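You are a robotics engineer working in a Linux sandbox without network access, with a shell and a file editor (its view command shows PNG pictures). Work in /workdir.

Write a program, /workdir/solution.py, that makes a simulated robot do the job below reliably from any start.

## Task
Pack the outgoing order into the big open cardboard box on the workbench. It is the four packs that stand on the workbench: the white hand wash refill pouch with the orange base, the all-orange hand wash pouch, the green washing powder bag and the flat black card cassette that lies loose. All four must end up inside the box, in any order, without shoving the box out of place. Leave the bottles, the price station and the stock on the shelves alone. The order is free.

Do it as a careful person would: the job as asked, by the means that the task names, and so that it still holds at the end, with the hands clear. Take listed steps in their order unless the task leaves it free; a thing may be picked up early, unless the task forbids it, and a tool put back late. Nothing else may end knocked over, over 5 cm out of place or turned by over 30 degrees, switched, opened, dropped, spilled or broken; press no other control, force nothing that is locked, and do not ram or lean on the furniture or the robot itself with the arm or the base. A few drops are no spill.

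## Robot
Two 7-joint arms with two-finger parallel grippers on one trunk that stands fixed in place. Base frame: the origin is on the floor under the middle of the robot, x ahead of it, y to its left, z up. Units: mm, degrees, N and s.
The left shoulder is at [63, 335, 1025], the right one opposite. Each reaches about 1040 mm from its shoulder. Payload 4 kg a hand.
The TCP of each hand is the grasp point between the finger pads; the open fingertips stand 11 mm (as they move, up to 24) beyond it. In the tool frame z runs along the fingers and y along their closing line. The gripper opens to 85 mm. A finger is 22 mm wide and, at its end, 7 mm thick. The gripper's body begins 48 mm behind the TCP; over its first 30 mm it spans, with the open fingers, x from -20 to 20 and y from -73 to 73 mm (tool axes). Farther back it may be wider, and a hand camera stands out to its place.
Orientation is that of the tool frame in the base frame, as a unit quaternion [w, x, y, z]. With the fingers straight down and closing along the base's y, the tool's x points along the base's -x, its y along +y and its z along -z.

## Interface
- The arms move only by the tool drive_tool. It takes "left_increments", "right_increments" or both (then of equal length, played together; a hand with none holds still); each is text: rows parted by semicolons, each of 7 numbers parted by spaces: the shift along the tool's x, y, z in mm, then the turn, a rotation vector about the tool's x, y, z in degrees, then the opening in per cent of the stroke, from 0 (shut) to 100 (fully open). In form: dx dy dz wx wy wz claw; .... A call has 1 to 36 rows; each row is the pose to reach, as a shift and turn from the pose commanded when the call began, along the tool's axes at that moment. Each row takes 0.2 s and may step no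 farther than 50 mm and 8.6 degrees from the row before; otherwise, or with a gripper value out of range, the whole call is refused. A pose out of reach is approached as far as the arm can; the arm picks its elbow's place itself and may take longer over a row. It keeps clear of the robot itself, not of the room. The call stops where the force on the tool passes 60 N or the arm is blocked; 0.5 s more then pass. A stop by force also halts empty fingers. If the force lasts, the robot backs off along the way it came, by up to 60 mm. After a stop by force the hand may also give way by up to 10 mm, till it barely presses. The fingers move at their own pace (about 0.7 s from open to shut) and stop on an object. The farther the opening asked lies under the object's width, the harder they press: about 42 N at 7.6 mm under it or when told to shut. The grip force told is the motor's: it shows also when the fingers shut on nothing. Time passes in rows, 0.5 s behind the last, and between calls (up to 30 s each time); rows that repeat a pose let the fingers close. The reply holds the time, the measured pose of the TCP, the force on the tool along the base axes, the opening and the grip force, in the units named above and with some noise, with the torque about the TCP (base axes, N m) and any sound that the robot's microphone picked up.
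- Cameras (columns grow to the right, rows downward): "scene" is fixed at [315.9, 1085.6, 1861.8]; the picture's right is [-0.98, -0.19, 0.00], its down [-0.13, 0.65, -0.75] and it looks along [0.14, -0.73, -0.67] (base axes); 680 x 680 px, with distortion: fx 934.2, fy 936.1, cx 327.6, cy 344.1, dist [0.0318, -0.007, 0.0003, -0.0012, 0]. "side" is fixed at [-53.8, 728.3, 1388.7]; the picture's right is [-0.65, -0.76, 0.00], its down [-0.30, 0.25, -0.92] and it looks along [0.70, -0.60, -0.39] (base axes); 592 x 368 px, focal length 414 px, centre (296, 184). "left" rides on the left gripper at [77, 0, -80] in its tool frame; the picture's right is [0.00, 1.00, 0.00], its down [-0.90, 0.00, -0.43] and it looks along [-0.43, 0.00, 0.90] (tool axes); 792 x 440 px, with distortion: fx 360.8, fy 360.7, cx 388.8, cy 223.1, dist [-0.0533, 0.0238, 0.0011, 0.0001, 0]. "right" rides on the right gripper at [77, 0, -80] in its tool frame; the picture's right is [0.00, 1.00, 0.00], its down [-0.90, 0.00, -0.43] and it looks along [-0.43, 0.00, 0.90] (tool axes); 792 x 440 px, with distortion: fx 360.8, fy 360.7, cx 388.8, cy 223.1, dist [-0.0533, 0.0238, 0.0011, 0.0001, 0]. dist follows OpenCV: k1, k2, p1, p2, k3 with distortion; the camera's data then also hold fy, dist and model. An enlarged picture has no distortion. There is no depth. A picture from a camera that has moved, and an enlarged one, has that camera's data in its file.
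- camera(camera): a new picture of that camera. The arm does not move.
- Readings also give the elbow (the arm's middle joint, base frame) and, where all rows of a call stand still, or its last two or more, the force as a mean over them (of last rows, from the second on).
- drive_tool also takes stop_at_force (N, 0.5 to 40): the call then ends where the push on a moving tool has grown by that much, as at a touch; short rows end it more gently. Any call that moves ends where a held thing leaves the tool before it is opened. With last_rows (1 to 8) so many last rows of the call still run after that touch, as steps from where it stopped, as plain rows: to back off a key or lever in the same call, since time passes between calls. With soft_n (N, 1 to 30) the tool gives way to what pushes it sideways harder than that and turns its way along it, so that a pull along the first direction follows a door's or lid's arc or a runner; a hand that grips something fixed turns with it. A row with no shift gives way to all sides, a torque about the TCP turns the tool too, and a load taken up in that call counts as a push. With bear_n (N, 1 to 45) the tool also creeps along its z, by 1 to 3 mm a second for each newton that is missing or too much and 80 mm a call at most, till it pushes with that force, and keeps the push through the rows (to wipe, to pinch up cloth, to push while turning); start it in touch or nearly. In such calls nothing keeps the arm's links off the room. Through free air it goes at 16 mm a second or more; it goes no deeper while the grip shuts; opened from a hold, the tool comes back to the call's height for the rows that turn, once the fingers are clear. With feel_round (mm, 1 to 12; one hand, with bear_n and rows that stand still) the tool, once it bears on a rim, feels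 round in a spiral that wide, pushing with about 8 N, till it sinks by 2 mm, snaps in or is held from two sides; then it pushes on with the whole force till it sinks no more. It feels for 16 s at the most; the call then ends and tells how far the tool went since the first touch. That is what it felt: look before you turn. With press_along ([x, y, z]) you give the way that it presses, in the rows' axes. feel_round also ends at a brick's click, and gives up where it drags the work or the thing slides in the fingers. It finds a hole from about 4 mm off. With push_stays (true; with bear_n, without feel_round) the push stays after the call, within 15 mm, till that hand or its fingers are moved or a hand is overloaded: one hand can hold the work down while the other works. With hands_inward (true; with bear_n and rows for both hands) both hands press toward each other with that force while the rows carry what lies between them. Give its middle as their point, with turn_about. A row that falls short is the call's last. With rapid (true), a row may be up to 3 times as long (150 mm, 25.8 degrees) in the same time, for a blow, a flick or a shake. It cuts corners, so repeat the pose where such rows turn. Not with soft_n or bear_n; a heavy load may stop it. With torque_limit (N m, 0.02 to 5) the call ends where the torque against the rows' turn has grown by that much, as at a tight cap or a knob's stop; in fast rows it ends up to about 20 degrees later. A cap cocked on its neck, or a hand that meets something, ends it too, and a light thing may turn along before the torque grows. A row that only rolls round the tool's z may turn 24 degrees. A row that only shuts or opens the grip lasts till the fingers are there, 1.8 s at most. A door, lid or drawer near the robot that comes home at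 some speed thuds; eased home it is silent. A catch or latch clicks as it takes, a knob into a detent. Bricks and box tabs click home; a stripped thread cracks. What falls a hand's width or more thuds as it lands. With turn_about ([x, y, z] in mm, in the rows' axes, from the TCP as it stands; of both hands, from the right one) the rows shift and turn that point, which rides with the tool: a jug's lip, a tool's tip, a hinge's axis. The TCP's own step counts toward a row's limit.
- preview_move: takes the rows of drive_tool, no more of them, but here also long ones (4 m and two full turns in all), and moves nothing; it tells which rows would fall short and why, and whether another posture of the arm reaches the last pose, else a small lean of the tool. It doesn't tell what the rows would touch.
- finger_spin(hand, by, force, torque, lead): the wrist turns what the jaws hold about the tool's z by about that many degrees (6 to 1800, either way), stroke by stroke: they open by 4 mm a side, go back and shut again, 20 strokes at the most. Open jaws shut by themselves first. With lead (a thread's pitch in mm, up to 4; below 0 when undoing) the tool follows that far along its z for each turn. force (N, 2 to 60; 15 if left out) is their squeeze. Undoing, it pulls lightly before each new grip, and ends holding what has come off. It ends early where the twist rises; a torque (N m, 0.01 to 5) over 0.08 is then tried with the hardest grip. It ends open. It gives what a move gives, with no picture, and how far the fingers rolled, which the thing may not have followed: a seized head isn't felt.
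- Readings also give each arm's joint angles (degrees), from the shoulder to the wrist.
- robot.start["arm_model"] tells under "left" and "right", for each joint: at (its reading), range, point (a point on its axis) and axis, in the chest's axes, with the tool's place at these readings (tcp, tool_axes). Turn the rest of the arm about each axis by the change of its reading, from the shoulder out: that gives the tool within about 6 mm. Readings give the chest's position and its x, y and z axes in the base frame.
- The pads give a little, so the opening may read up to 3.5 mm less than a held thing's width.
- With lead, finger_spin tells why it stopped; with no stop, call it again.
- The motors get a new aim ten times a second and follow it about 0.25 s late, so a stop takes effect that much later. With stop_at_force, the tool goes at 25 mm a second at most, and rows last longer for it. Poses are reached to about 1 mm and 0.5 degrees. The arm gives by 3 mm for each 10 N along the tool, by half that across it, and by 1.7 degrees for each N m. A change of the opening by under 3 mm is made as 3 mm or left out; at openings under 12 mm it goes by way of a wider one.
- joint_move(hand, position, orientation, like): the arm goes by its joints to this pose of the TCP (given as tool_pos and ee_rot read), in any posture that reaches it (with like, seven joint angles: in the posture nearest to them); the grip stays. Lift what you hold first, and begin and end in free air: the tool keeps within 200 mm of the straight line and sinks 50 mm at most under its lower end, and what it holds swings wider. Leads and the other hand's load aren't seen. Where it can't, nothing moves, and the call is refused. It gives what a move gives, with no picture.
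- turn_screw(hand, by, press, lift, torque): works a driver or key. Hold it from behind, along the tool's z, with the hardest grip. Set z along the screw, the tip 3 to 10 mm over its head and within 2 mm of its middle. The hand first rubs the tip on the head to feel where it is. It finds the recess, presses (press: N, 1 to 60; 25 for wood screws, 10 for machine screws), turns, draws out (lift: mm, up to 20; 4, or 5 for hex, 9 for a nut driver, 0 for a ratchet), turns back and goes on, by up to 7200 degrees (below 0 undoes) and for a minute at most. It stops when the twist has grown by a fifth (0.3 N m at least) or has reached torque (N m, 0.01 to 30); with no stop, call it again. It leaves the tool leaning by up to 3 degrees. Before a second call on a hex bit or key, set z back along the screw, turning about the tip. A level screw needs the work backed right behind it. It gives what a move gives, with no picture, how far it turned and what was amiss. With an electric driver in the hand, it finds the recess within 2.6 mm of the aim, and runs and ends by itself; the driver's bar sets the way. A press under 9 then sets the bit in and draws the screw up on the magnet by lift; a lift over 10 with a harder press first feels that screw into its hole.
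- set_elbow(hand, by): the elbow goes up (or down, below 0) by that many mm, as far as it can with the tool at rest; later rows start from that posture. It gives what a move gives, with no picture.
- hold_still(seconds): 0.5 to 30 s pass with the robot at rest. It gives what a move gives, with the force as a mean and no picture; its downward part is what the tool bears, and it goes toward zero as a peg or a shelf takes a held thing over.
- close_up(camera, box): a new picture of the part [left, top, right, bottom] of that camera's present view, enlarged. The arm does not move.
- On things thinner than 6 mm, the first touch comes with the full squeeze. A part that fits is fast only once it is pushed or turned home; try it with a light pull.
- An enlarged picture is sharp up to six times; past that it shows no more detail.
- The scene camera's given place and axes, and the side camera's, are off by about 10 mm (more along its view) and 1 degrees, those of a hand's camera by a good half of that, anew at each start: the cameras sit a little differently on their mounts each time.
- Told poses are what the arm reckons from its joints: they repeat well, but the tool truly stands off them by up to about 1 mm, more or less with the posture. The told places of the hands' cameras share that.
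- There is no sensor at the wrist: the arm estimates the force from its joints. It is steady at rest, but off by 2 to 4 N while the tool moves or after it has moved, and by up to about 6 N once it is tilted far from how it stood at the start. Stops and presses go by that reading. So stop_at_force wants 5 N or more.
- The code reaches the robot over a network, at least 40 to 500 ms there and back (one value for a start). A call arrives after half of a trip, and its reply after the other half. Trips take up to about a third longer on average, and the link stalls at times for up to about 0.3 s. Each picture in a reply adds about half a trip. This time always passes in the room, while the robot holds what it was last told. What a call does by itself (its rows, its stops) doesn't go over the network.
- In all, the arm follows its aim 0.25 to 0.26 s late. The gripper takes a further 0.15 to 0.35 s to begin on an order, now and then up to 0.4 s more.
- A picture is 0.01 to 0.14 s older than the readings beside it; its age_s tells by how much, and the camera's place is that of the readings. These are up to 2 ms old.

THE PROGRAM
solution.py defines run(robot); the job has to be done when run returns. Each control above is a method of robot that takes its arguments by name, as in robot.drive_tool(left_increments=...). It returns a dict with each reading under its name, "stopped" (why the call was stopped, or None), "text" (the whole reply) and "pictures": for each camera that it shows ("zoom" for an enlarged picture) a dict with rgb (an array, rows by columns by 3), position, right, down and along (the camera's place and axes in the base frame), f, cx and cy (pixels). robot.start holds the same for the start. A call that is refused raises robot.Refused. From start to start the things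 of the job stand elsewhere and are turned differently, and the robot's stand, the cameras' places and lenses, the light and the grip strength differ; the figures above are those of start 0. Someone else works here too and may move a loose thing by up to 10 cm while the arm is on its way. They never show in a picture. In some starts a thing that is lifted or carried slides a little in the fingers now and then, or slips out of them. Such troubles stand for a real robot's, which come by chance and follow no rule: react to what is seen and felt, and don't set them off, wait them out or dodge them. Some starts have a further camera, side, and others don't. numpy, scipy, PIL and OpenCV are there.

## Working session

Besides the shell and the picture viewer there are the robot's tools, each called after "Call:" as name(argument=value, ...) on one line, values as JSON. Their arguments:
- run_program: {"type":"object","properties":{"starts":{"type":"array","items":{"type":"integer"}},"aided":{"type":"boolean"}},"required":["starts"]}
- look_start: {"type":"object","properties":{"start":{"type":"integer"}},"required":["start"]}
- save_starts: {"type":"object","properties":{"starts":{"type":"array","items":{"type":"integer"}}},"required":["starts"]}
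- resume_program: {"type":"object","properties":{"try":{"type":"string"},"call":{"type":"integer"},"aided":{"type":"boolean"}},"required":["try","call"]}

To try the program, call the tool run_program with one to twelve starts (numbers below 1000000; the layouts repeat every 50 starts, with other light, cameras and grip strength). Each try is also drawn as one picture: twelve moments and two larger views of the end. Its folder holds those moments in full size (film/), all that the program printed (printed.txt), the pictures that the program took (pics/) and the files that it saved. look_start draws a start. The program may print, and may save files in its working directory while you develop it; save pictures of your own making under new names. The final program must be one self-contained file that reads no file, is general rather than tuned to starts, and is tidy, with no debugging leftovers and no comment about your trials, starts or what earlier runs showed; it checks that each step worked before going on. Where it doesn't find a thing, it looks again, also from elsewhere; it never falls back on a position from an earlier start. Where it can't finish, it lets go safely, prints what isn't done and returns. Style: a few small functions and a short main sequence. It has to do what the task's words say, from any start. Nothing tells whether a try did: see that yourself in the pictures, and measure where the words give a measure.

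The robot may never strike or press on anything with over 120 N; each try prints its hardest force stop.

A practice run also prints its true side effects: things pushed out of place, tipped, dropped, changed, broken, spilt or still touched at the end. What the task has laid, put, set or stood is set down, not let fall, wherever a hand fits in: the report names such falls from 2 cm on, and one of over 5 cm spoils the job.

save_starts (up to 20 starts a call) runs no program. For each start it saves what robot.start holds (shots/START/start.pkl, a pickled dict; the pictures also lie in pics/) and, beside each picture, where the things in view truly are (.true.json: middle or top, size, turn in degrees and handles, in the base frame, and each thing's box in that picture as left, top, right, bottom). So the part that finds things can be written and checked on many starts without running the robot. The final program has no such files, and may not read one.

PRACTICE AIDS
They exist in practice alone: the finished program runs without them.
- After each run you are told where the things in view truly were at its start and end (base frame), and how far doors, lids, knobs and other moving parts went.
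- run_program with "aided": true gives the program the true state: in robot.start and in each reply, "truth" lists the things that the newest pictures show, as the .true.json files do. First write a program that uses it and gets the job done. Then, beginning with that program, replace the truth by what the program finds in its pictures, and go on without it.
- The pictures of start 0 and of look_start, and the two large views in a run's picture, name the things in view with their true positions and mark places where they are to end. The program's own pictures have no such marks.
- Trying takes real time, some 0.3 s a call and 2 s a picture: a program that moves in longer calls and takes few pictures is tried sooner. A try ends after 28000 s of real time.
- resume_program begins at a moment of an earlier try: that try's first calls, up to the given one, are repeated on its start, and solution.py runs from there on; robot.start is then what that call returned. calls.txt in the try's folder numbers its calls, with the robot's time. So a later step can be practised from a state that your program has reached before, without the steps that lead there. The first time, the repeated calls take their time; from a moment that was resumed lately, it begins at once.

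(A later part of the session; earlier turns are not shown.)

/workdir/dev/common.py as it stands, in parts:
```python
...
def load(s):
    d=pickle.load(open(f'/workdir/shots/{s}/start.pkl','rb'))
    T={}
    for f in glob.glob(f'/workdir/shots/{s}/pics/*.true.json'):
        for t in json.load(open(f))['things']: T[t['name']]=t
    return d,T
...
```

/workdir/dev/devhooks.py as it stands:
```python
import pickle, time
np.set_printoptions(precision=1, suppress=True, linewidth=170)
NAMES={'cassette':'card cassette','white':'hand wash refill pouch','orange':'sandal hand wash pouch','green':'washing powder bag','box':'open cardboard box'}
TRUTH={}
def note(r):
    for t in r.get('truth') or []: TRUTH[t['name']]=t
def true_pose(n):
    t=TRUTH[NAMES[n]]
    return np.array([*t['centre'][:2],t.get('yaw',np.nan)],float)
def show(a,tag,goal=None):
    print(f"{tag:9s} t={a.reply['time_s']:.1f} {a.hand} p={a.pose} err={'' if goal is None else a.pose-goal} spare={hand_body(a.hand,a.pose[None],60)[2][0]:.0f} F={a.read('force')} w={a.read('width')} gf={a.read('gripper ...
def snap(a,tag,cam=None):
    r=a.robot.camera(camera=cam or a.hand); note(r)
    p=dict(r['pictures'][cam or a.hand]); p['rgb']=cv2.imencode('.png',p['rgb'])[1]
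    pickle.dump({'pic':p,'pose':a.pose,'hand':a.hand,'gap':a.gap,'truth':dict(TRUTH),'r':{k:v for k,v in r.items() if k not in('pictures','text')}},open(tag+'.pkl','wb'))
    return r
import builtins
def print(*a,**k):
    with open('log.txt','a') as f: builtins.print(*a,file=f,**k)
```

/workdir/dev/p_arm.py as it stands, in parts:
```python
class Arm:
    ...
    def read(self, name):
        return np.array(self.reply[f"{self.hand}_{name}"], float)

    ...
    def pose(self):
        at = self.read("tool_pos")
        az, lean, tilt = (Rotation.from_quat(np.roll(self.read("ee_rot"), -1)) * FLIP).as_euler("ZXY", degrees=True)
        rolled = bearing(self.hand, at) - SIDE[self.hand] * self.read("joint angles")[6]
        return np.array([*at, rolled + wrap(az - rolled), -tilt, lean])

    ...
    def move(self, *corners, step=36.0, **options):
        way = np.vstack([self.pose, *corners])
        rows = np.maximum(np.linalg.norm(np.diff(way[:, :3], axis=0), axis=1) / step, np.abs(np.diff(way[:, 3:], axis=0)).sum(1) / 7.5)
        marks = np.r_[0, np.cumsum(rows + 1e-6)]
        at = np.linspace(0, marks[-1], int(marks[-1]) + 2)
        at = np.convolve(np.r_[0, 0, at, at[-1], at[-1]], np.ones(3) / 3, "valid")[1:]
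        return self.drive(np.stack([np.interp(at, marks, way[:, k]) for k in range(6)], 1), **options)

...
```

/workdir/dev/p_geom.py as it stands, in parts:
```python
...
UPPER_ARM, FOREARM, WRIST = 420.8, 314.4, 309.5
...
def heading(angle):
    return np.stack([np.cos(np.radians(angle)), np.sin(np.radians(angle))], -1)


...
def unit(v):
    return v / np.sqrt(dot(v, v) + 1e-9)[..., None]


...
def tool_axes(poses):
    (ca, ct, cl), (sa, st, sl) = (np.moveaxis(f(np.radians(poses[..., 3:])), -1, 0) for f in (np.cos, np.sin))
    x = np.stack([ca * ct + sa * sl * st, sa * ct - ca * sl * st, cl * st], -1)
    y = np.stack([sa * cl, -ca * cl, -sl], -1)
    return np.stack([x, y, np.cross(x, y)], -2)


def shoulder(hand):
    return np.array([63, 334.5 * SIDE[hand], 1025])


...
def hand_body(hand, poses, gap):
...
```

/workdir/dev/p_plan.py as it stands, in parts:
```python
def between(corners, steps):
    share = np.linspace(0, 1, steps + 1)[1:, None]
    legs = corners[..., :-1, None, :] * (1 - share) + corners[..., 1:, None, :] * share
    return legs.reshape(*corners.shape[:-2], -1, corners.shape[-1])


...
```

```bash
cd /workdir; cut -c1-230 runs/008_start1/log.txt | sed 's/ q=\[[^]]*\]//'; cut -c1-230 runs/008_start15/log.txt | sed 's/ q=\[[^]]*\]//' | grep -v '^ \[' | tail -42
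```

```text
plan 0.46266645234250814 0
== cassette [690. 471. -26.] [ -3.  26.   8.  10.  -1.  -0. 103.  45.  54.   0.   4.   1.   0.] 
 [[ 699.4  466.4  784.   -26.    25.8    0. ]
 [ 699.4  466.4  824.   -26.    25.8    0. ]
 [ 698.4  466.2 1054.1  -26.    25.6   -0.1]
 [ 682.9   16.  1054.2   26.6   25.9   -0.1]
 [ 683.8   15.6  829.1   26.6   25.9    0. ]
 [ 683.8   15.6  789.1   26.6   25.9    0. ]]
hover     t=31.9 left p=[698.6 466.3 870.1 -25.9  25.6   0.1] err=[-0.6 -0.1  0.1  0.1 -0.2  0.1] spare=65 F=[ 0.9  0.  -0.1] w=85.1 gf=0.0 stop=None
grasp     t=34.1 left p=[700.2 466.3 784.1 -25.9  25.7  -0.4] err=[ 0.8 -0.1  0.1  0.1 -0.1 -0.4] spare=48 F=[-0.4  0.8  0.8] w=85.1 gf=0.1 stop=None
shut      t=35.9 left p=[699.9 465.8 784.2 -25.9  25.8  -0.3] err= spare=48 F=[-0.3 -0.1 -0.2] w=73.9 gf=22.8 stop=None
high      t=38.1 left p=[697.9 466.  914.1 -26.1  25.9  -0.1] err=[  -0.5   -0.2 -140.    -0.1    0.2    0.1] spare=75 F=[ 0.9 -0.2 -1. ] w=0.0 gf=13.0 stop=stopped in row 6 (left hand
      {'centre': [696.0, 467.0, 775.0], 'yaw': -30.0, 'tilt': 0, 'foot_top_z': [760.0, 790.0]}
STOPPED time_s: 38.1
left_tool_pos: [697.9, 466.0, 914.1]
left_ee_rot: [0.051, 0.949, -0.22, 0.218]
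left_force: [0.9, -0.2, -1.0]
left_wrist_torque: [0.06, 0.05, 0.05]
left_width: 0.0
left_gripper_force: 13.0
left_joint angles: [-15.0, 41.1, 10.7, 77.7, -35.5, 49.2, 68.9]
left_elbow: [326.8, 406.9, 1340.9]
right_tool_pos: [499.7, -450.2, 1318.7]
right_ee_rot: [0.028, 0.943, -0.082, 0.321]
right_force: [-1.1, -0.6, -0.6]
right_wrist_torque: [0.06, -0.07, 0.1]
right_width: 85.1
right_gripper_force: 0.1
right_joint angles: [4.8, -4.0, 21.4, 71.5, -3.0, 74.9, 6.9]
right_elbow: [34.1, -338.1, 1445.2]
left joints allow a turn about the tool's z of: [170.0, -260.0]
chest position: [-0.1, 0.1, 1024.9]
chest axes: [[1.0, 0.0, 0.0], [0.0, 1.0, 0.0], [0.0, 0.0, 1.0]]
stopped in row 6 (left hand): the held thing left the tool; the commanded pose is now the measured one
      {'name': 'card cassette', 'centre': [696.0, 467.0, 775.0], 'size': [114.0, 74.0, 30.0], 'yaw': -30.0, 'tilt': 0, 'foot_top_z': [760.0, 790.0]}
== green [ 600.  228. -170.] [  1.  11.   2.   1.   0.  -0. -96.  51.   3.  -0.   0.  -6.  -0.] 
 [[ 599.9  228.3  950.    10.    10.8   -0.7]
 [ 599.9  228.3  990.    10.    10.8   -0.7]
 [ 599.5  228.4 1220.    10.    10.7   -0.6]
 [ 490.8  -13.5 1220.   -35.9   10.7    0. ]
 [ 485.8   -9.5  995.   -35.9   10.8   -0. ]
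 [ 485.8   -9.5  955.   -35.9   10.8   -0. ]]
hover     t=52.0 left p=[ 600.3  228.8 1036.1   10.1   10.8   -0.5] err=[0.4 0.5 0.1 0.1 0.  0.2] spare=93 F=[1.1 0.  0.7] w=85.1 gf=0.0 stop=None
grasp     t=54.2 left p=[600.  228.3 949.9  10.   10.7  -0.5] err=[ 0.1  0.  -0.1 -0.  -0.1  0.2] spare=93 F=[1.9 1.6 0.9] w=60.5 gf=0.0 stop=None
shut      t=56.0 left p=[599.9 228.4 949.5  10.   10.8  -0.4] err= spare=93 F=[1.5 1.1 0.3] w=3.5 gf=19.6 stop=None
high      t=59.1 left p=[ 599.8  230.6 1220.5   10.2   10.7   -1.1] err=[ 0.3  2.2  0.5  0.2  0.  -0.4] spare=21 F=[  0.9  -0.7 -10.6] w=2.4 gf=18.5 stop=None
      {'centre': [601.0, 231.0, 1135.0], 'top_z': 1245.0}
over      t=62.3 left p=[ 489.8  -14.  1219.6  -35.9   10.5   -0.1] err=[-1.  -0.5 -0.4 -0.1 -0.2 -0.1] spare=20 F=[  0.6   0.6 -11.6] w=1.9 gf=17.8 stop=None
      {'centre': [495.0, -15.0, 1133.0], 'top_z': 1245.0}
near      t=65.3 left p=[486.   -9.2 994.9 -35.8  10.4  -0.1] err=[ 0.2  0.3 -0.1  0.1 -0.4 -0.1] spare=106 F=[ -0.4   1.3 -10.7] w=4.8 gf=19.0 stop=None
      {'centre': [486.0, -9.0, 904.0], 'top_z': 1017.0}
down      t=68.0 left p=[486.1  -9.  968.7 -36.1  11.1   0.1] err=[ 0.3  0.5 13.7 -0.2  0.3  0.1] spare=95 F=[-0.9  0.9 -6.3] w=1.9 gf=18.0 stop=stopped in row 9 (left hand): the force on the
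  IN  [485.8  -9.5 -35.9] {'centre': [485.0, -3.0, 875.0], 'top_z': 985.0}
== orange [ 534. -511. -104.] [-10.  26.  -0.   2.   8.   3.  94. -66. -30.   6. -17.  39.   2.] 
 [[ 534.  -511.   955.  -104.    26.2   -0. ]
 [ 534.  -511.   995.  -104.    26.2   -0. ]
 [ 524.9 -507.8 1225.  -104.    26.5    3.3]
 [ 656.1 -106.1 1225.    -8.8   27.7   -7.5]
 [ 692.4  -91.7 1000.    -8.8   26.2   -8.4]
 [ 692.4  -91.7  960.    -8.8   26.2   -8.4]]
hover     t=85.9 right p=[ 532.7 -509.8 1039.9 -104.    26.1    0.5] err=[ 0.5  0.6 -1.1  0.  -0.2 -0.2] spare=55 F=[-1.2 -0.4  1.7] w=85.1 gf=0.0 stop=None
grasp     t=88.2 right p=[ 534.  -511.5  955.4 -104.    26.1    0.5] err=[-0.  -0.5  0.4  0.  -0.1  0.5] spare=49 F=[-1.3 -0.1  1.1] w=60.0 gf=0.0 stop=None
shut      t=89.8 right p=[ 534.  -511.2  955.8 -104.1   26.     0.1] err= spare=49 F=[-1.   0.5 -0.3] w=1.9 gf=17.9 stop=None
high      t=92.7 right p=[ 525.3 -507.6 1224.7 -103.8   26.6    3.3] err=[ 0.4  0.2 -0.3  0.2  0.1  0. ] spare=15 F=[-0.7 -1.  -7.5] w=1.6 gf=17.9 stop=None
      {'centre': [527.0, -508.0, 1134.0], 'top_z': 1248.0}
over      t=97.3 right p=[ 656.4 -105.3 1225.4   -8.9   27.4   -7.5] err=[ 0.3  0.8  0.4 -0.1 -0.2 -0. ] spare=13 F=[-1.2 -0.8 -6.8] w=1.9 gf=17.8 stop=None
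      {'centre': [658.0, -112.0, 1129.0], 'top_z': 1243.0}
near      t=100.2 right p=[693.3 -91.9 999.7  -8.7  26.4  -8.4] err=[ 0.9 -0.2 -0.3  0.1  0.3  0. ] spare=95 F=[-1.   0.2 -7.5] w=2.4 gf=18.5 stop=None
      {'centre': [692.0, -99.0, 902.0], 'top_z': 1019.0}
down      t=102.9 right p=[692.6 -92.2 974.8  -8.7  26.5  -8.5] err=[ 0.2 -0.5 14.8  0.1  0.3 -0.1] spare=99 F=[-2.1 -1.1 -1.5] w=1.9 gf=17.8 stop=stopped in row 9 (right hand): the fo
  IN  [691.8 -95.4  -8.8] {'centre': [693.0, -90.0, 877.0], 'top_z': 990.0}
== white [ 780. -440.   -4.] [   7.   21.  -10.   -6.   53.    6. -100.  -71.  -47.   26.   -7.   -6.    3.] 
 [[ 780.  -440.4  955.    -4.    20.5    0.8]
 [ 780.  -440.4  995.    -4.    20.5    0.8]
 [ 727.9 -432.5 1225.    -4.    26.2    0.4]
 [ 507.1 -127.  1225.   -21.7   22.8   -2.5]
 [ 502.1 -128.5 1000.   -21.7   20.5   -4.9]
 [ 502.1 -128.5  960.   -21.7   20.5   -4.9]]
hover     t=116.3 right p=[ 768.9 -438.8 1039.7   -3.8   21.4    0.7] err=[-0.7 -0.  -1.3  0.2 -0.2  0. ] spare=58 F=[-1.2  0.3 -0.3] w=85.1 gf=0.0 stop=None
grasp     t=118.6 right p=[ 780.6 -439.7  955.5   -3.9   20.4    0.8] err=[ 0.6  0.7  0.5  0.1 -0.2  0. ] spare=74 F=[-0.2 -1.1  0.5] w=60.5 gf=0.0 stop=None
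shut      t=120.3 right p=[ 780.5 -440.   955.4   -3.9   20.3    0.8] err= spare=74 F=[-0.3 -2.   0. ] w=2.4 gf=18.4 stop=None
high      t=123.3 right p=[ 726.3 -432.7 1225.2   -4.3   26.2    0.4] err=[-1.6 -0.2  0.2 -0.3  0.1  0.1] spare=14 F=[-1.1 -1.2 -8.1] w=2.4 gf=18.4 stop=None
      {'centre': [731.0, -433.0, 1138.0], 'top_z': 1252.0}
over      t=127.3 right p=[ 506.3 -127.2 1224.3  -21.4   23.5   -2.4] err=[-0.8 -0.2 -0.7  0.3  0.6  0.1] spare=42 F=[ 0.1 -0.7 -6.9] w=2.4 gf=17.6 stop=None
      {'centre': [505.0, -126.0, 1137.0], 'top_z': 1252.0}
near      t=130.3 right p=[ 500.5 -127.9  999.4  -21.7   20.2   -5. ] err=[-1.6  0.6 -0.6  0.  -0.3 -0. ] spare=91 F=[-0.8 -2.1 -7. ] w=1.9 gf=18.4 stop=None
      {'centre': [496.0, -126.0, 912.0], 'top_z': 1030.0}
down      t=133.4 right p=[ 501.6 -128.4  964.9  -21.9   20.3   -4.9] err=[-0.5  0.1  4.9 -0.1 -0.2 -0. ] spare=88 F=[-1.1 -0.9 -2.7] w=1.9 gf=18.0 stop=stopped in row 11 (right hand):
  IN  [ 501.3 -130.6  -21.7] {'centre': [486.0, -127.0, 877.0], 'top_z': 989.0}
END 143.7 [589. -45.   9.] [590. -45.   9.]
cassette {'centre': [696.0, 467.0, 775.0], 'yaw': -30.0, 'tilt': 0, 'foot_top_z': [760.0, 790.0]}
green {'centre': [484.0, -3.0, 875.0], 'top_z': 985.0}
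orange {'centre': [693.0, -90.0, 877.0], 'top_z': 990.0}
white {'centre': [486.0, -127.0, 877.0], 'top_z': 989.0}
right_ee_rot: [0.027, 0.942, -0.083, 0.324]
right_force: [-2.5, -1.8, 0.4]
right_wrist_torque: [-0.19, -0.25, 0.26]
right_width: 85.1
right_gripper_force: 0.0
right_joint angles: [3.8, -4.2, 20.4, 71.6, -3.0, 74.7, 6.7]
right_elbow: [32.0, -338.0, 1445.0]
left joints allow a turn about the tool's z of: [130.0, -230.0]
chest position: [0.2, 0.1, 1024.7]
chest axes: [[1.0, 0.0, -0.0001], [0.0, 1.0, -0.0001], [0.0001, 0.0001, 1.0]]
stops so far: 1
stopped in row 4 (left hand): the arm was blocked; the commanded pose is now the measured one
      {'name': 'washing powder bag', 'centre': [944.0, 188.0, 874.0], 'corners': [[999.0, 132.0, 952.0], [888.0, 245.0, 969.0], [884.0, 241.0, 983.0], [995.0, 126.0, 982.0]], 'top_z': 984.0}
== orange [ 519. -214. -121.] [-1. 42. -1. -0. -0. -0. 91.  9. 16.  3. 36. 93.  4.] 
hover     t=105.2 right p=[ 519.8 -214.1 1051.1   59.1   42.1    0.8] err=[ 0.6  0.1 -0.   0.1  0.2  0.1] spare=64 F=[-0.1  1.5  2.4] w=85.1 gf=0.1 stop=None
grasp     t=107.3 right p=[ 519.2 -214.2  964.9   58.8   41.7    0.5] err=[-0.1 -0.  -0.2 -0.2 -0.2 -0.2] spare=47 F=[-1.1  0.5  2.3] w=60.1 gf=0.0 stop=None
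shut      t=109.8 right p=[ 519.2 -213.7  965.    58.8   41.7    0.5] err= spare=47 F=[-1.6  0.5  1.9] w=2.0 gf=19.8 stop=None
high      t=113.5 right p=[ 518.2 -215.7 1235.6   59.2   42.1    1. ] err=[-0.7 -1.4  0.5  0.2  0.3  0.1] spare=70 F=[-0.4  1.  -7.9] w=2.0 gf=20.2 stop=None
      {'centre': [516.0, -219.0, 1141.0], 'top_z': 1256.0}
over      t=117.0 right p=[ 813.   -48.7 1234.6   36.1   45.3  -10.7] err=[ 1.3  0.3 -0.5 -0.1 -0.  -0.1] spare=13 F=[-2.3 -0.1 -6.8] w=2.0 gf=19.5 stop=None
      {'centre': [814.0, -56.0, 1139.0], 'top_z': 1255.0}
near      t=119.9 right p=[897.3 -16.2 997.3  36.4  41.2  -9.5] err=[ -1.4   0.1 -12.8   0.2  -0.7   0.2] spare=15 F=[-1.1 -0.2 -4.5] w=1.7 gf=19.0 stop=None
      {'centre': [893.0, -19.0, 901.0], 'top_z': 1018.0}
down      t=121.0 right p=[895.8 -19.  977.3  35.9  39.6  -9.1] err=[-2.9 -2.7  7.2 -0.2 -2.3  0.6] spare=15 F=[-0.9 -1.3 -1.6] w=1.7 gf=19.4 stop=stopped in row 2 (right hand): the fo
  IN  [901.3 -19.8  36.2] {'centre': [889.0, -18.0, 877.0], 'top_z': 989.0}
== white [ 728. -349.   94.] [-11.  43.  11. -31. -67.   2.  32. -51.  31. -17.  -0.  46.  12.] 
hover     t=135.3 right p=[ 709.1 -348.5 1050.8  -86.1   42.2   10.9] err=[-0.6  0.5 -0.4 -0.1  0.1 -0.2] spare=48 F=[-1.6 -1.8 -1.7] w=85.1 gf=0.1 stop=None
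grasp     t=137.3 right p=[ 723.3 -349.3  965.7  -86.3   41.8   10.6] err=[ 0.1  0.   0.5 -0.3 -0.2 -0.1] spare=41 F=[-0.2 -1.7 -0.3] w=60.4 gf=0.1 stop=None
shut      t=138.9 right p=[ 723.3 -349.2  964.9  -86.2   41.6   10.6] err= spare=41 F=[-0.6 -1.2 -0.1] w=2.3 gf=19.5 stop=None
high      t=141.8 right p=[ 654.9 -347.5 1236.2  -86.1   42.5   13. ] err=[-0.5  0.4  1.  -0.1  0.3  0.1] spare=19 F=[-1.  -1.4 -9.9] w=1.7 gf=19.0 stop=None
      {'centre': [662.0, -352.0, 1136.0], 'top_z': 1250.0}
over      t=147.5 right p=[ 794.3   18.7 1234.7   56.4   52.    -5.9] err=[-1.3  0.5 -0.5  0.1  0.  -0.2] spare=9 F=[ 0.1  0.8 -6.2] w=1.7 gf=19.6 stop=None
      {'centre': [800.0, 23.0, 1130.0], 'top_z': 1245.0}
near      t=150.2 right p=[837.3  36.2 994.4  56.5  41.2   0.9] err=[ -1.7  -0.2 -15.8   0.2  -0.8   0.7] spare=8 F=[-0.3  0.2 -5.9] w=1.7 gf=19.3 stop=None
      {'centre': [836.0, 35.0, 893.0], 'top_z': 1009.0}
down      t=151.3 right p=[836.8  36.7 983.2  56.5  40.8   1.5] err=[-2.2  0.3 13.   0.2 -1.2  1.3] spare=8 F=[-2.  -0.1 -3.1] w=1.7 gf=19.9 stop=stopped in row 2 (right hand): the for
  IN  [838.9  36.4  56.3] {'centre': [835.0, 32.0, 877.0], 'top_z': 989.0}
END 160.8 [888.  71. -87.] [888.  71. -87.]
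cassette {'centre': [888.0, 121.0, 781.0], 'yaw': -38.0, 'tilt': 0, 'foot_top_z': [766.0, 796.0]}
green {'centre': [944.0, 188.0, 874.0], 'top_z': 984.0}
orange {'centre': [889.0, -18.0, 877.0], 'top_z': 989.0}
white {'centre': [835.0, 32.0, 877.0], 'top_z': 989.0}
```

View /workdir/runs/008_start15/film.png

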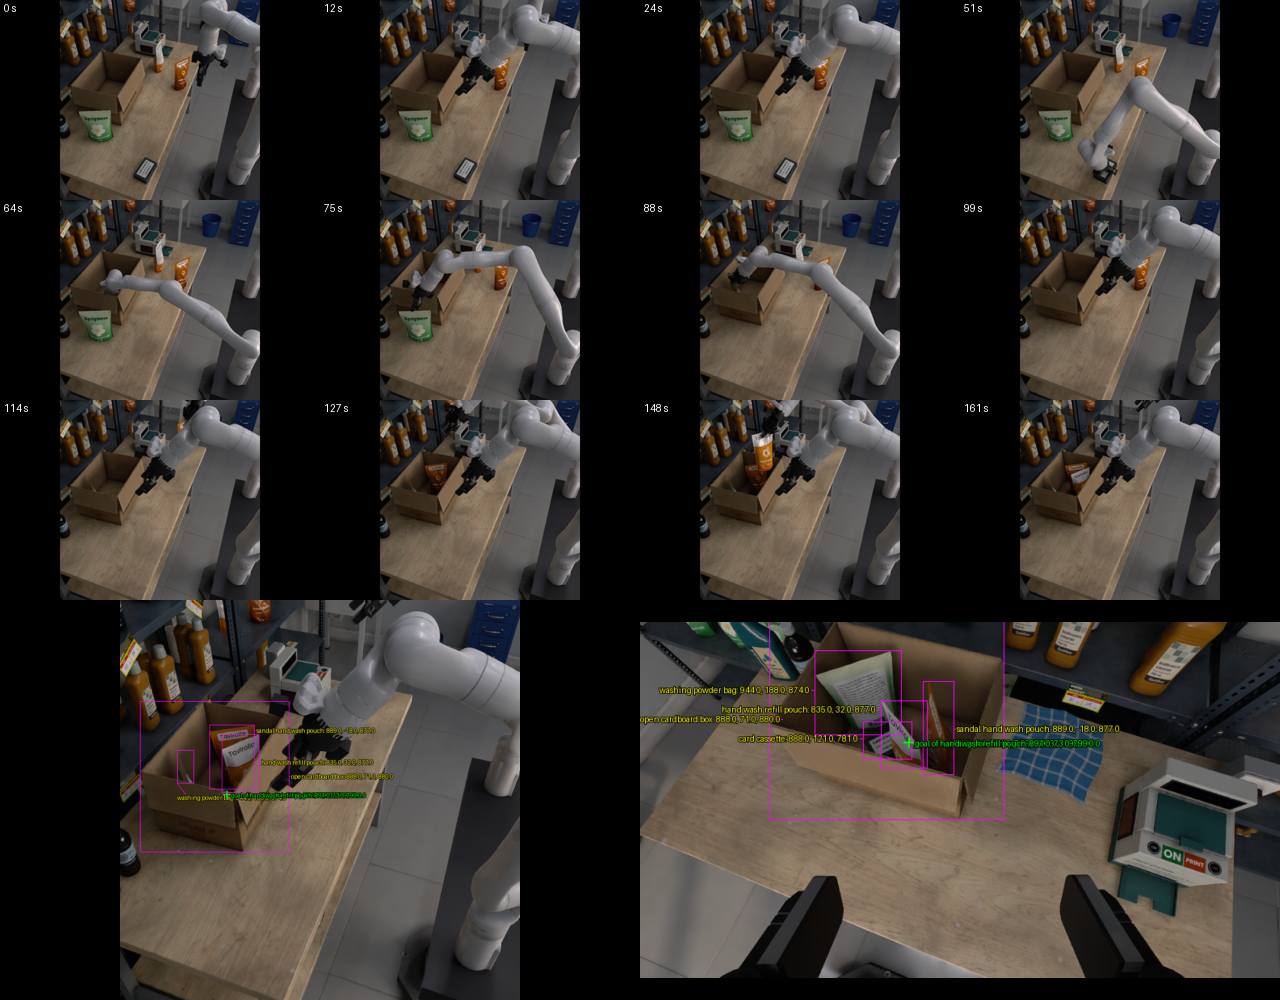

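```bash
cd /workdir; cut -c1-260 runs/008_start15/log.txt | head -34; grep -E '^(near|down|over)' runs/008_start15/log.txt | tail -6 | cut -c1-260; cat runs/008_start15/calls.txt | sed -n 36,50p | cut -c1-400
```

```text
plan 3.4267085564920023 11
== cassette [495. 476. -98.] [-40.  21.  -8.   3.  22.   3. -50.   4. -24.   9.   7.  15.  10.] 
 [[ 494.6  472.9  784.   -98.    20.6   -0. ]
 [ 494.6  472.9  824.   -98.    20.6    0. ]
 [ 473.2  466.  1056.4  -98.    19.1    3.1]
 [ 873.9  125.4 1069.9  -38.1   38.4    4. ]
 [ 888.9  121.5  836.2  -38.1   29.3    0. ]
 [ 888.9  121.5  796.2  -38.1   29.3    0. ]]
hover     t=47.5 left p=[491.1 472.2 869.9 -98.2  20.1   0.6] err=[ 0.8  0.7 -0.6 -0.2 -0.2 -0.1] spare=23 F=[ 0.7 -0.8  0.2] w=85.1 gf=0.0 q=[-14.7  39.6  23.9  90.5 -31.8  70.4 149.4] stop=None
grasp     t=49.5 left p=[494.6 472.5 783.8 -97.9  20.9   0.3] err=[ 0.  -0.4 -0.2  0.1  0.3  0.3] spare=19 F=[-1.  -1.6  2.3] w=85.1 gf=0.1 q=[-16.6  48.4  21.3  92.6 -36.5  61.6 154.5] stop=None
shut      t=51.4 left p=[494.6 472.3 784.8 -97.8  20.7   0.3] err= spare=19 F=[ 0.  -1.7  0.5] w=73.9 gf=25.3 q=[-16.5  48.2  21.3  92.6 -36.4  61.6 154.4] stop=None
high      t=54.3 left p=[ 474.2  465.7 1056.9  -97.9   19.1    2.7] err=[ 1.  -0.3  0.5  0.1 -0.  -0.4] spare=30 F=[ 0.6 -1.6 -1.3] w=73.9 gf=25.0 q=[-13.3  24.6  26.2  78.1 -25.5  92.2 138.9] stop=None
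      {'centre': [475.0, 470.0, 1047.0], 'yaw': -98.0, 'tilt': 3, 'foot_top_z': [1029.0, 1066.0]}
over      t=59.1 left p=[ 872.3  123.5 1072.5  -38.3   39.     4.1] err=[-1.6 -1.9  2.6 -0.1  0.6  0.2] spare=17 F=[-0.2 -2.  -1.9] w=73.9 gf=24.7 q=[ 15.7  56.   33.7  26.9 -49.3  67.7  41.1] stop=None
      {'centre': [874.0, 122.0, 1058.0], 'yaw': -40.0, 'tilt': 22, 'foot_top_z': [1020.0, 1095.0]}
near      t=61.8 left p=[887.7 122.4 835.1 -38.3  29.2   0.1] err=[-1.2  0.9 -1.1 -0.2 -0.1  0.1] spare=10 F=[ 1.1 -0.9 -2.2] w=73.9 gf=24.8 q=[ 14.3  74.9  32.2  22.5 -49.7  62.7  41.1] stop=None
      {'centre': [887.0, 123.0, 821.0], 'yaw': -39.0, 'tilt': 12, 'foot_top_z': [794.0, 847.0]}
down      t=64.2 left p=[888.1 122.4 811.7 -38.   29.1  -0. ] err=[-0.8  0.9 15.5  0.1 -0.2 -0. ] spare=12 F=[ 0.2 -1.8  0.3] w=73.9 gf=24.1 q=[ 14.5  76.2  31.5  23.7 -49.6  60.5  41.6] stop=stopped in row 9 (left hand): the force on the tool changed by as mu
  IN  [887.5 122.6 -38.1] {'centre': [888.0, 121.0, 781.0], 'yaw': -38.0, 'tilt': 0, 'foot_top_z': [766.0, 796.0]}
== green [ 814.  363. -157.] [  21.   35.   13.   33.   13.    4. -108.   61.  -28.  -27.   53.   24.   15.] 
 [[ 813.2  364.9  954.3   23.    34.7   -4.6]
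 [ 813.2  364.9  994.3   23.    34.7   -4.6]
 [ 799.7  364.9 1224.3   23.    38.1   -5.9]
 [ 910.9  175.6 1224.3  -38.    47.5   31.7]
 [ 936.5  173.6  999.3  -38.    34.7   25. ]
 [ 936.5  173.6  959.3  -38.    34.7   25. ]]
hover     t=75.2 left p=[ 809.8  363.9 1040.8   22.9   35.4   -5. ] err=[-0.7 -1.   0.5 -0.1  0.1 -0.1] spare=75 F=[ 0.5 -0.3  0. ] w=85.1 gf=0.0 q=[ 24.7  45.8  52.9  62.5 -38.2  50.8  -2.9] stop=None
grasp     t=77.3 left p=[812.9 365.4 953.8  23.2  34.5  -4.8] err=[-0.3  0.5 -0.5  0.2 -0.2 -0.3] spare=54 F=[ 0.6 -0.6 -1. ] w=60.4 gf=0.0 q=[ 23.6  49.9  47.7  69.4 -41.1  40.8   0.4] stop=None
shut      t=79.2 left p=[812.9 365.8 953.5  23.1  34.4  -4.6] err= spare=55 F=[ 1.2  0.2 -0.4] w=2.6 gf=20.7 q=[ 23.7  50.1  47.9  69.3 -40.9  40.8   0.3] stop=None
high      t=83.0 left p=[ 799.9  364.2 1225.1   23.2   37.9   -5.8] err=[ 0.2 -0.7  0.8  0.2 -0.2  0. ] spare=22 F=[  0.1  -1.1 -11.3] w=2.6 gf=20.8 q=[ 16.3  41.9  55.4  31.3 -35.4  77.8 -12.8] stop=None
      {'centre': [804.0, 365.0, 1138.0], 'top_z': 1253.0}
over      t=87.1 left p=[ 914.8  175.7 1202.6  -38.7   46.1   31.3] err=[  3.9   0.1 -21.7  -0.7  -1.4  -0.4] spare=16 F=[  1.1   0.7 -10.6] w=2.6 gf=21.1 q=[ 17.9  50.   39.4  26.7 -42.1  55.5  53.6] stop=None
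      {'centre': [931.0, 189.0, 1111.0], 'top_z': 1218.0}
near      t=88.5 left p=[929.3 168.1 988.8 -44.2  32.1  26.1] err=[ -7.2  -5.5 -10.5  -6.2  -2.6   1.1] spare=21 F=[ 2.6 -3.2 -6.9] w=2.6 gf=21.2 q=[ 19.1  62.6  37.2  30.3 -38.8  52.3  52.5] stop=stopped in row 4 (left hand): the arm was blocked; the commande
over      t=117.0 right p=[ 813.   -48.7 1234.6   36.1   45.3  -10.7] err=[ 1.3  0.3 -0.5 -0.1 -0.  -0.1] spare=13 F=[-2.3 -0.1 -6.8] w=2.0 gf=19.5 q=[ 24.7  43.7  27.7  25.1 -30.9  68.   28.3] stop=None
near      t=119.9 right p=[897.3 -16.2 997.3  36.4  41.2  -9.5] err=[ -1.4   0.1 -12.8   0.2  -0.7   0.2] spare=15 F=[-1.1 -0.2 -4.5] w=1.7 gf=19.0 q=[ 24.2  62.9  26.4  26.6 -34.4  52.   30.9] stop=None
down      t=121.0 right p=[895.8 -19.  977.3  35.9  39.6  -9.1] err=[-2.9 -2.7  7.2 -0.2 -2.3  0.6] spare=15 F=[-0.9 -1.3 -1.6] w=1.7 gf=19.4 q=[ 24.2  64.2  26.4  26.4 -33.7  52.5  29.7] stop=stopped in row 2 (right hand): the force on the tool changed by as 
over      t=147.5 right p=[ 794.3   18.7 1234.7   56.4   52.    -5.9] err=[-1.3  0.5 -0.5  0.1  0.  -0.2] spare=9 F=[ 0.1  0.8 -6.2] w=1.7 gf=19.6 q=[ 17.   47.6  10.9  20.8 -40.5  70.   45.8] stop=None
near      t=150.2 right p=[837.3  36.2 994.4  56.5  41.2   0.9] err=[ -1.7  -0.2 -15.8   0.2  -0.8   0.7] spare=8 F=[-0.3  0.2 -5.9] w=1.7 gf=19.3 q=[ 17.6  65.1   9.4  20.2 -38.2  65.6  47.1] stop=None
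down      t=151.3 right p=[836.8  36.7 983.2  56.5  40.8   1.5] err=[-2.2  0.3 13.   0.2 -1.2  1.3] spare=8 F=[-2.  -0.1 -3.1] w=1.7 gf=19.9 q=[ 17.5  65.7   9.   20.8 -38.2  65.1  47.3] stop=stopped in row 2 (right hand): the force on the tool changed by as m
36 79.2 s drive_tool
37 83.0 s drive_tool
38 83.0 s camera
39 87.1 s drive_tool
40 87.2 s camera
41 88.5 s drive_tool
42 88.5 s camera
43 91.1 s hold_still
44 94.4 s drive_tool
45 94.4 s camera
46 98.6 s drive_tool
47 98.7 s camera
48 98.8 s camera
49 100.0 s drive_tool
50 103.0 s drive_tool
```

```bash
cd /workdir; ls runs/008_start15 | head -70 | tr '\n' ' '; python - <<'EOF'
import pickle
d=pickle.load(open('runs/008_start15/carry_green_over_2.pkl','rb'))
print(d['r'])
EOF
cd dev; cat > e6.py <<'EOF'
def run(robot):
    a=Arm(robot,'left'); a.gap=0
    show(a,'start')
    goal=np.array([910.9,175.6,1224.3,-38.,47.5,31.7])
    a.move(goal,step=30); show(a,'over',goal); print(a.reply['text'])
    for k in range(3):
        a.reply=robot.hold_still(seconds=.7); show(a,'hold',goal)
    goal=np.array([936.5,173.6,1010,-38.,34.7,25.])
    for p in between(np.array([a.pose,goal]),6):
        a.move(p,step=12); show(a,'step',p)
        a.reply=robot.hold_still(seconds=.7); show(a,'hold',p)
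    print(a.reply['text'])
    print(robot.start.get('arm_model'))
EOF
cat p_geom.py p_plan.py p_arm.py devhooks.py e6.py > ../solution.py
```

```text
calls.txt carry_cassette_high_1.pkl carry_cassette_near_1.pkl carry_cassette_over_1.pkl carry_green_high_2.pkl carry_green_near_2.pkl carry_green_over_2.pkl carry_orange_high_3.pkl carry_orange_near_3.pkl carry_orange_over_3.pkl carry_white_high_4.pkl carry_white_near_4.pkl carry_white_over_4.pkl film film.png final.pkl high_cassette_1.pkl high_green_2.pkl high_orange_3.pkl high_white_4.pkl in_cassette_1.pkl in_orange_3.pkl in_white_4.pkl log.txt lost2_green_2.pkl lost3_green_2.pkl lost_green_2.pkl near_cassette_1.pkl near_green_2.pkl near_orange_3.pkl near_white_4.pkl pics printed.txt solution.py sv_left_0.pkl sv_left_1.pkl sv_left_2.pkl sv_left_3.pkl sv_right_0.pkl sv_right_1.pkl sv_right_2.pkl sv_right_3.pkl {'stopped': None, 'taken': '', 'truth': [{'name': 'card cassette', 'centre': [888.0, 121.0, 781.0], 'size': [114.0, 74.0, 30.0], 'yaw': -38.0, 'tilt': 0, 'foot_top_z': [766.0, 796.0]}, {'name': 'open cardboard box', 'centre': [888.0, 71.0, 880.0], 'size': [408.0, 317.0, 240.0], 'yaw': -87.0, 'tilt': 0, 'foot_top_z': [760.0, 1000.0]}, {'name': 'sandal hand wash pouch', 'centre': [519.0, -214.0, 872.0], 'size': [135.0, 74.0, 225.0], 'yaw': -121.0, 'tilt': 0, 'foot_top_z': [760.0, 985.0]}, {'name': 'washing powder bag', 'centre': [931.0, 189.0, 1111.0], 'corners': [[996.0, 176.0, 1007.0], [920.0, 253.0, 1005.0], [852.0, 223.0, 1213.0], [965.0, 114.0, 1216.0]], 'top_z': 1218.0}, {'name': 'hand wash refill pouch', 'centre': [728.0, -349.0, 872.0], 'size': [125.0, 72.0, 225.0], 'yaw': 94.0, 'tilt': 0, 'foot_top_z': [760.0, 985.0]}, {'name': 'floor cleaner price card', 'centre': [1197.0, 303.0, 1183.0], 'size': [105.0, 68.0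, 7.0], 'yaw': -90.0, 'tilt': 90, 'foot_top_z': [1130.0, 1235.0]}, {'name': 'disinfectant price card', 'centre': [1196.0, -7.0, 1183.0], 'size': [105.0, 68.0, 7.0], 'yaw': -90.0, 'tilt': 90, 'foot_top_z': [1130.0, 1235.0]}, {'name': 'floor cleaner bottle', 'centre': [1244.0, 285.0, 1340.0], 'size': [100.0, 60.0, 240.0], 'yaw': -82.0, 'tilt': 0, 'foot_top_z': [1220.0, 1460.0]}, {'name': 'bottle cap', 'centre': [1020.0, 420.0, 942.0], 'size': [29.0, 29.0, 18.0], 'yaw': -110.0, 'tilt': 0, 'foot_top_z': [933.0, 951.0]}, {'name': 'disinfectant bottle', 'centre': [1272.0, 76.0, 1313.0], 'size': [64.0, 64.0, 187.0], 'yaw': -102.0, 'tilt': 0, 'foot_top_z': [1220.0, 1407.0]}, {'name': 'bottle cap', 'centre': [1272.0, 76.0, 1402.0], 'size': [29.0, 29.0, 18.0], 'yaw': -102.0, 'tilt': 0, 'foot_top_z': [1393.0, 1411.0]}, {'name': 'bottle cap', 'centre': [1009.0, 536.0, 970.0], 'size': [36.0, 31.0, 36.0], 'yaw': -80.0, 'tilt': 0, 'foot_top_z': [952.0, 988.0]}, {'name': 'bottle cap', 'centre': [1244.0, 285.0, 1465.0], 'size': [36.0, 36.0, 29.0], 'yaw': -82.0, 'tilt': 0, 'foot_top_z': [1450.0, 1479.0]}, {'name': 'bottle cap', 'centre': [1308.0, 273.0, 1026.0], 'size': [34.0, 28.0, 34.0], 'yaw': -84.0, 'tilt': 0, 'foot_top_z': [1008.0, 1043.0]}, {'name': 'bottle cap', 'centre': [1312.0, 89.0, 1026.0], 'size': [34.0, 28.0, 34.0], 'yaw': -90.0, 'tilt': 0, 'foot_top_z': [1008.0, 1043.0]}, {'name': 'disinfectant bottle', 'centre': [1275.0, -74.0, 1313.0], 'size': [64.0, 64.0, 187.0], 'yaw': -82.0, 'tilt': 0, 'foot_top_z': [1220.0, 1407.0]}]}
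```

Call:
resume_program(try="008_start15", call=38, aided=true)

```text
start 15: the program ran to its end; ended at 107 s after 16 calls; force stops 0; side effects: none; picture: runs/009_start15/film.png
truly, at the start (base frame, mm): card cassette middle [495.0, 476.0, 775.0], turned -98.0 degrees; open cardboard box middle [888.0, 71.0, 880.0], turned -87.0 degrees; sandal hand wash pouch middle [519.0, -214.0, 872.0], turned -121.0 degrees; washing powder bag middle [814.0, 363.0, 870.0], turned -157.0 degrees; hand wash refill pouch middle [728.0, -349.0, 872.0], turned 94.0 degrees
truly, at the end (base frame, mm): card cassette middle [889.0, 121.0, 781.0], turned -38.0 degrees; open cardboard box middle [888.0, 71.0, 880.0], turned -87.0 degrees; sandal hand wash pouch middle [519.0, -214.0, 872.0], turned -121.0 degrees; washing powder bag middle [922.0, 208.0, 874.0]; hand wash refill pouch middle [728.0, -349.0, 872.0], turned 94.0 degrees; bottle cap middle [1020.0, 420.0, 942.0], turned -110.0 degrees; disinfectant bottle middle [1020.0, 420.0, 853.0], turned -110.0 degrees; small toilet cleaner price card middle [1197.0, 150.0, 801.0], turned -90.0 degrees; floor cleaner price card middle [1197.0, 303.0, 1183.0], turned -90.0 degrees; disinfectant price card middle [1196.0, -7.0, 1183.0], turned -90.0 degrees; bottle cap middle [1009.0, 536.0, 970.0], turned -80.0 degrees; bottle cap middle [1312.0, 89.0, 1026.0], turned -90.0 degrees; small toilet cleaner bottle middle [1308.0, 268.0, 927.0], turned -84.0 degrees; small toilet cleaner bottle middle [1312.0, 84.0, 927.0], turned -90.0 degrees; toilet cleaner bottle middle [1010.0, 530.0, 861.0], turned -80.0 degrees; disinfectant bottle middle [1272.0, 76.0, 1313.0], turned -102.0 degrees
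truly, parts that move: left workbench drawer slides from 0 (shut) to 475 (open) mm: 0 at the start, 0 to 0 on the way, 0 at the end; middle workbench drawer slides from 0 (shut) to 475 (open) mm: 0 at the start, 0 to 0 on the way, 0 at the end
```

```bash
cd /workdir; cut -c1-250 runs/009_start15/log.txt
```

```text
start     t=83.0 left p=[ 799.8  364.4 1225.2   23.2   37.9   -5.8] err= spare=22 F=[  0.4  -1.1 -11.1] w=2.6 gf=21.0 q=[ 16.3  41.9  55.3  31.3 -35.4  77.8 -12.8] stop=None
over      t=87.1 left p=[ 915.   173.2 1202.4  -38.6   46.2   31.4] err=[  4.1  -2.4 -21.9  -0.6  -1.3  -0.3] spare=16 F=[ 1.5 -0.2 -9.5] w=3.3 gf=21.5 q=[ 18.4  49.9  39.8  27.3 -42.3  54.9  53.7] stop=None
time_s: 87.1
left_tool_pos: [915.0, 173.2, 1202.4]
left_ee_rot: [-0.11, 0.801, -0.393, 0.439]
left_force: [1.5, -0.2, -9.5]
left_wrist_torque: [0.04, -0.3, 0.1]
left_width: 3.3
left_gripper_force: 21.5
left_joint angles: [18.4, 49.9, 39.8, 27.3, -42.3, 54.9, 53.7]
left_elbow: [370.2, 233.9, 1293.1]
right_tool_pos: [500.0, -449.8, 1319.8]
right_ee_rot: [0.027, 0.942, -0.083, 0.324]
right_force: [-2.1, -1.6, 0.9]
right_wrist_torque: [-0.1, -0.11, 0.13]
right_width: 85.1
right_gripper_force: 0.1
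right_joint angles: [3.8, -4.1, 20.4, 71.6, -3.0, 74.6, 6.7]
right_elbow: [32.0, -338.0, 1445.0]
left joints allow a turn about the tool's z of: [130.0, -230.0]
chest position: [0.4, 0.1, 1024.7]
chest axes: [[1.0, 0.0, -0.0003], [0.0, 1.0, -0.0001], [0.0003, 0.0001, 1.0]]
hold      t=88.5 left p=[930.7 167.  969.3 -46.1  30.7  25.7] err=[  19.8   -8.6 -255.    -8.1  -16.8   -6. ] spare=18 F=[-1.3 -2.8 -9.1] w=2.6 gf=21.3 q=[ 18.5  64.6  37.4  28.4 -39.9  53.3  53.7] stop=stopped (left hand): the arm was blocked; the c
hold      t=89.7 left p=[932.  170.2 951.2 -46.3  29.8  26. ] err=[  21.1   -5.4 -273.1   -8.3  -17.7   -5.7] spare=20 F=[ 1.2  0.6 -1.8] w=2.6 gf=20.6 q=[ 18.4  65.4  35.6  29.6 -37.7  51.5  53.6] stop=stopped (left hand): the arm was blocked; the c
hold      t=91.0 left p=[931.  169.1 956.2 -46.3  29.9  25.9] err=[  20.1   -6.5 -268.1   -8.3  -17.6   -5.8] spare=20 F=[-0.2 -0.6  0.8] w=2.6 gf=20.7 q=[ 18.3  65.1  35.6  29.1 -37.7  52.2  53.5] stop=None
step      t=92.1 left p=[930.9 169.7 962.7 -44.8  30.7  25.2] err=[-1.  -0.2 -2.5  0.1  0.  -0.5] spare=19 F=[-2.3  0.7 -1.7] w=2.3 gf=20.2 q=[ 18.3  64.8  35.7  28.8 -37.6  52.6  51.8] stop=None
hold      t=93.4 left p=[931.5 169.4 964.  -44.8  30.8  25.5] err=[-0.4 -0.4 -1.2  0.1  0.1 -0.2] spare=19 F=[-1.1  0.4 -0.8] w=2.0 gf=19.9 q=[ 18.4  64.7  35.8  28.9 -37.6  52.3  51.8] stop=None
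step      t=94.8 left p=[933.3 170.8 971.6 -43.9  31.   25.3] err=[ 0.5  0.2 -2.5 -0.4 -0.5 -0.3] spare=16 F=[-0.9  0.2 -7.4] w=2.3 gf=20.4 q=[ 17.9  64.9  36.2  27.  -37.2  53.8  50.1] stop=None
hold      t=96.0 left p=[933.  171.3 972.6 -43.8  30.9  25.4] err=[ 0.2  0.7 -1.5 -0.3 -0.6 -0.2] spare=16 F=[-0.8 -0.6 -6. ] w=2.3 gf=20.2 q=[ 17.9  64.9  36.4  26.6 -37.1  54.1  49.9] stop=None
step      t=97.3 left p=[933.3 170.4 976.1 -42.8  31.7  25.2] err=[-0.5 -0.9 -7.  -0.7 -0.6 -0.2] spare=17 F=[ 1.5  0.3 -6.4] w=1.7 gf=19.6 q=[ 18.3  64.3  36.3  27.9 -37.1  53.   49.3] stop=None
hold      t=98.5 left p=[933.8 171.6 979.1 -42.6  32.1  25.3] err=[ 0.   0.2 -4.  -0.4 -0.2 -0.1] spare=18 F=[ 1.7  0.4 -6. ] w=1.7 gf=18.9 q=[ 18.3  64.1  36.3  28.  -37.1  52.9  49.4] stop=None
step      t=99.9 left p=[934.8 171.9 997.8 -40.5  33.5  25.6] err=[ 0.1 -0.2  5.7  0.3  0.4  0.3] spare=17 F=[ 0.   0.1 -4.7] w=1.7 gf=19.5 q=[ 18.7  62.9  36.9  28.1 -36.7  52.7  47.4] stop=None
hold      t=101.1 left p=[934.3 171.5 997.9 -40.5  33.5  25.6] err=[-0.4 -0.6  5.8  0.3  0.4  0.3] spare=18 F=[ 0.3 -1.  -0.5] w=1.7 gf=19.6 q=[ 18.8  62.8  36.9  28.3 -36.7  52.6  47.5] stop=None
step      t=102.3 left p=[ 935.9  173.2 1000.   -39.3   34.    25.4] err=[ 0.3  0.3 -1.   0.1  0.1  0.2] spare=17 F=[-0.9  0.3 -2. ] w=1.7 gf=19.7 q=[ 18.6  63.1  37.3  27.3 -36.6  53.2  45.9] stop=None
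hold      t=103.6 left p=[ 935.9  173.1 1000.3  -39.3   34.    25.4] err=[ 0.3  0.2 -0.7  0.1  0.1  0.2] spare=17 F=[-1.1  0.3 -2.3] w=1.7 gf=19.7 q=[ 18.5  63.1  37.3  27.3 -36.6  53.1  46. ] stop=None
step      t=105.2 left p=[ 937.4  173.5 1008.9  -38.1   35.1   24.2] err=[ 0.9 -0.1 -1.1 -0.1  0.4 -0.8] spare=15 F=[ 0.9  0.3 -1. ] w=0.0 gf=17.0 q=[ 17.8  63.1  37.   25.7 -36.9  54.2  44.4] stop=stopped in row 3 (left hand): the held thing left th
hold      t=106.5 left p=[ 937.3  173.4 1008.8  -38.1   35.    24.2] err=[ 0.8 -0.2 -1.2 -0.1  0.3 -0.8] spare=14 F=[ 0.7  0.5 -1.4] w=0.0 gf=16.8 q=[ 17.8  63.1  37.   25.6 -36.8  54.4  44.3] stop=None
time_s: 106.5
left_tool_pos: [937.3, 173.4, 1008.8]
left_ee_rot: [-0.093, 0.861, -0.364, 0.343]
left_force: [0.7, 0.5, -1.4]
left_mean force: [0.7, 0.36, -1.41]
left_wrist_torque: [-0.02, -0.34, 0.1]
left_width: 0.0
left_gripper_force: 16.8
left_joint angles: [17.8, 63.1, 37.0, 25.6, -36.8, 54.4, 44.3]
left_elbow: [421.1, 221.0, 1212.0]
right_tool_pos: [499.7, -449.9, 1319.9]
right_ee_rot: [0.027, 0.942, -0.083, 0.324]
right_force: [-2.5, -2.2, 0.9]
right_mean force: [-2.37, -2.12, 0.83]
right_wrist_torque: [-0.05, -0.27, 0.25]
right_width: 85.1
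right_gripper_force: 0.1
right_joint angles: [3.8, -4.1, 20.4, 71.6, -3.0, 74.7, 6.7]
right_elbow: [32.0, -338.0, 1444.9]
chest position: [0.1, -0.0, 1024.7]
chest axes: [[1.0, 0.0, 0.0], [0.0, 1.0, 0.0], [0.0, 0.0, 1.0]]
stops so far: 2
{'left': {'at': [25.44, -0.16, -3.1, 80.13, -0.02, 100.06, 151.45], 'range': [[-175.0, 175.0], [-126.0, 126.0], [-175.0, 175.0], [2.0, 145.0], [-175.0, 175.0], [-117.0, 117.0], [-175.0, 175.0]], 'point': [[60.0, 330.0, -128.4], [62.3, 334.9, 0.0], [6
```

```bash
cd /workdir/dev; cat > e6.py <<'EOF'
def tau(a,m):
    p=a.pose; sh=shoulder(a.hand); w=p[:3]-WRIST*tool_axes(p)[2]-sh; e=a.read('elbow')-sh; t=p[:3]-sh
    M=9.81e-3*(1.98*e+1.94*w+(1.05+m)*t)[:2]
    span=np.linalg.norm(w); out=unit(w); across=unit(np.cross([0,0,1],out)); al=(UPPER_ARM ** 2 - FOREARM ** 2 + span ** 2) / (2 * span)
    em=out*al+np.cross(out,across)*np.sqrt(UPPER_ARM**2-al**2)
    return np.array([np.linalg.norm(M),M@unit(e[:2]),np.linalg.norm(9.81e-3*(1.98*em+1.94*w+(1.05+m)*t)[:2])])
def run(robot):
    a=Arm(robot,'left'); a.gap=0
    d=heading(28.); sh=shoulder('left')[:2]
    a.move(np.array([*(sh+700*d),1220,28,42,0]))
    for z,tilt in ((1220,52),(1020,40),(1020,25)):
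        a.move(np.array([*(sh+740*d),z,28,tilt,0]))
        for r in range(780,940,10):
            g=np.array([*(sh+r*d),z,28,tilt,0])
            if hand_body('left',g[None],60)[2][0]<0: print('reach'); break
            a.move(g,step=10); e1=a.pose-g; a.reply=robot.hold_still(seconds=.5); e=a.pose-g
            print(z,tilt,r,'ez',e1[2].round(1),e[2].round(1),'tau',tau(a,1.05),a.read('force'),a.read('joint angles')[:4],a.reply['stopped'])
            if e[2]<-8: break
        a.move(np.array([*(sh+740*d),a.pose[2],28,tilt,0]))
        show(a,'back')
EOF
cat p_geom.py p_plan.py p_arm.py devhooks.py e6.py > ../solution.py
```

```text
(no output)
```

Call:
resume_program(try="008_start15", call=38)

```text
start 15: the program ran to its end; ended at 129 s after 31 calls; force stops 0; side effects: powder on the floor; powder was dropped, not set down; washing powder bag was let fall 34 cm into its place; picture: runs/010_start15/film.png
truly, at the start (base frame, mm): card cassette middle [495.0, 476.0, 775.0], turned -98.0 degrees; open cardboard box middle [888.0, 71.0, 880.0], turned -87.0 degrees; sandal hand wash pouch middle [519.0, -214.0, 872.0], turned -121.0 degrees; washing powder bag middle [814.0, 363.0, 870.0], turned -157.0 degrees; hand wash refill pouch middle [728.0, -349.0, 872.0], turned 94.0 degrees
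truly, at the end (base frame, mm): card cassette middle [888.0, 121.0, 781.0], turned -38.0 degrees; open cardboard box middle [888.0, 71.0, 880.0], turned -87.0 degrees; sandal hand wash pouch middle [519.0, -214.0, 872.0], turned -121.0 degrees; washing powder bag middle [610.0, 808.0, 26.0]; hand wash refill pouch middle [728.0, -349.0, 872.0], turned 94.0 degrees; bottle cap middle [1009.0, 536.0, 970.0], turned -80.0 degrees; toilet cleaner bottle middle [1010.0, 530.0, 861.0], turned -80.0 degrees; bottle cap middle [1020.0, 420.0, 942.0], turned -110.0 degrees; disinfectant bottle middle [1020.0, 420.0, 853.0], turned -110.0 degrees
truly, parts that move: left workbench drawer slides from 0 (shut) to 475 (open) mm: 0 at the start, 0 to 0 on the way, 0 at the end
```

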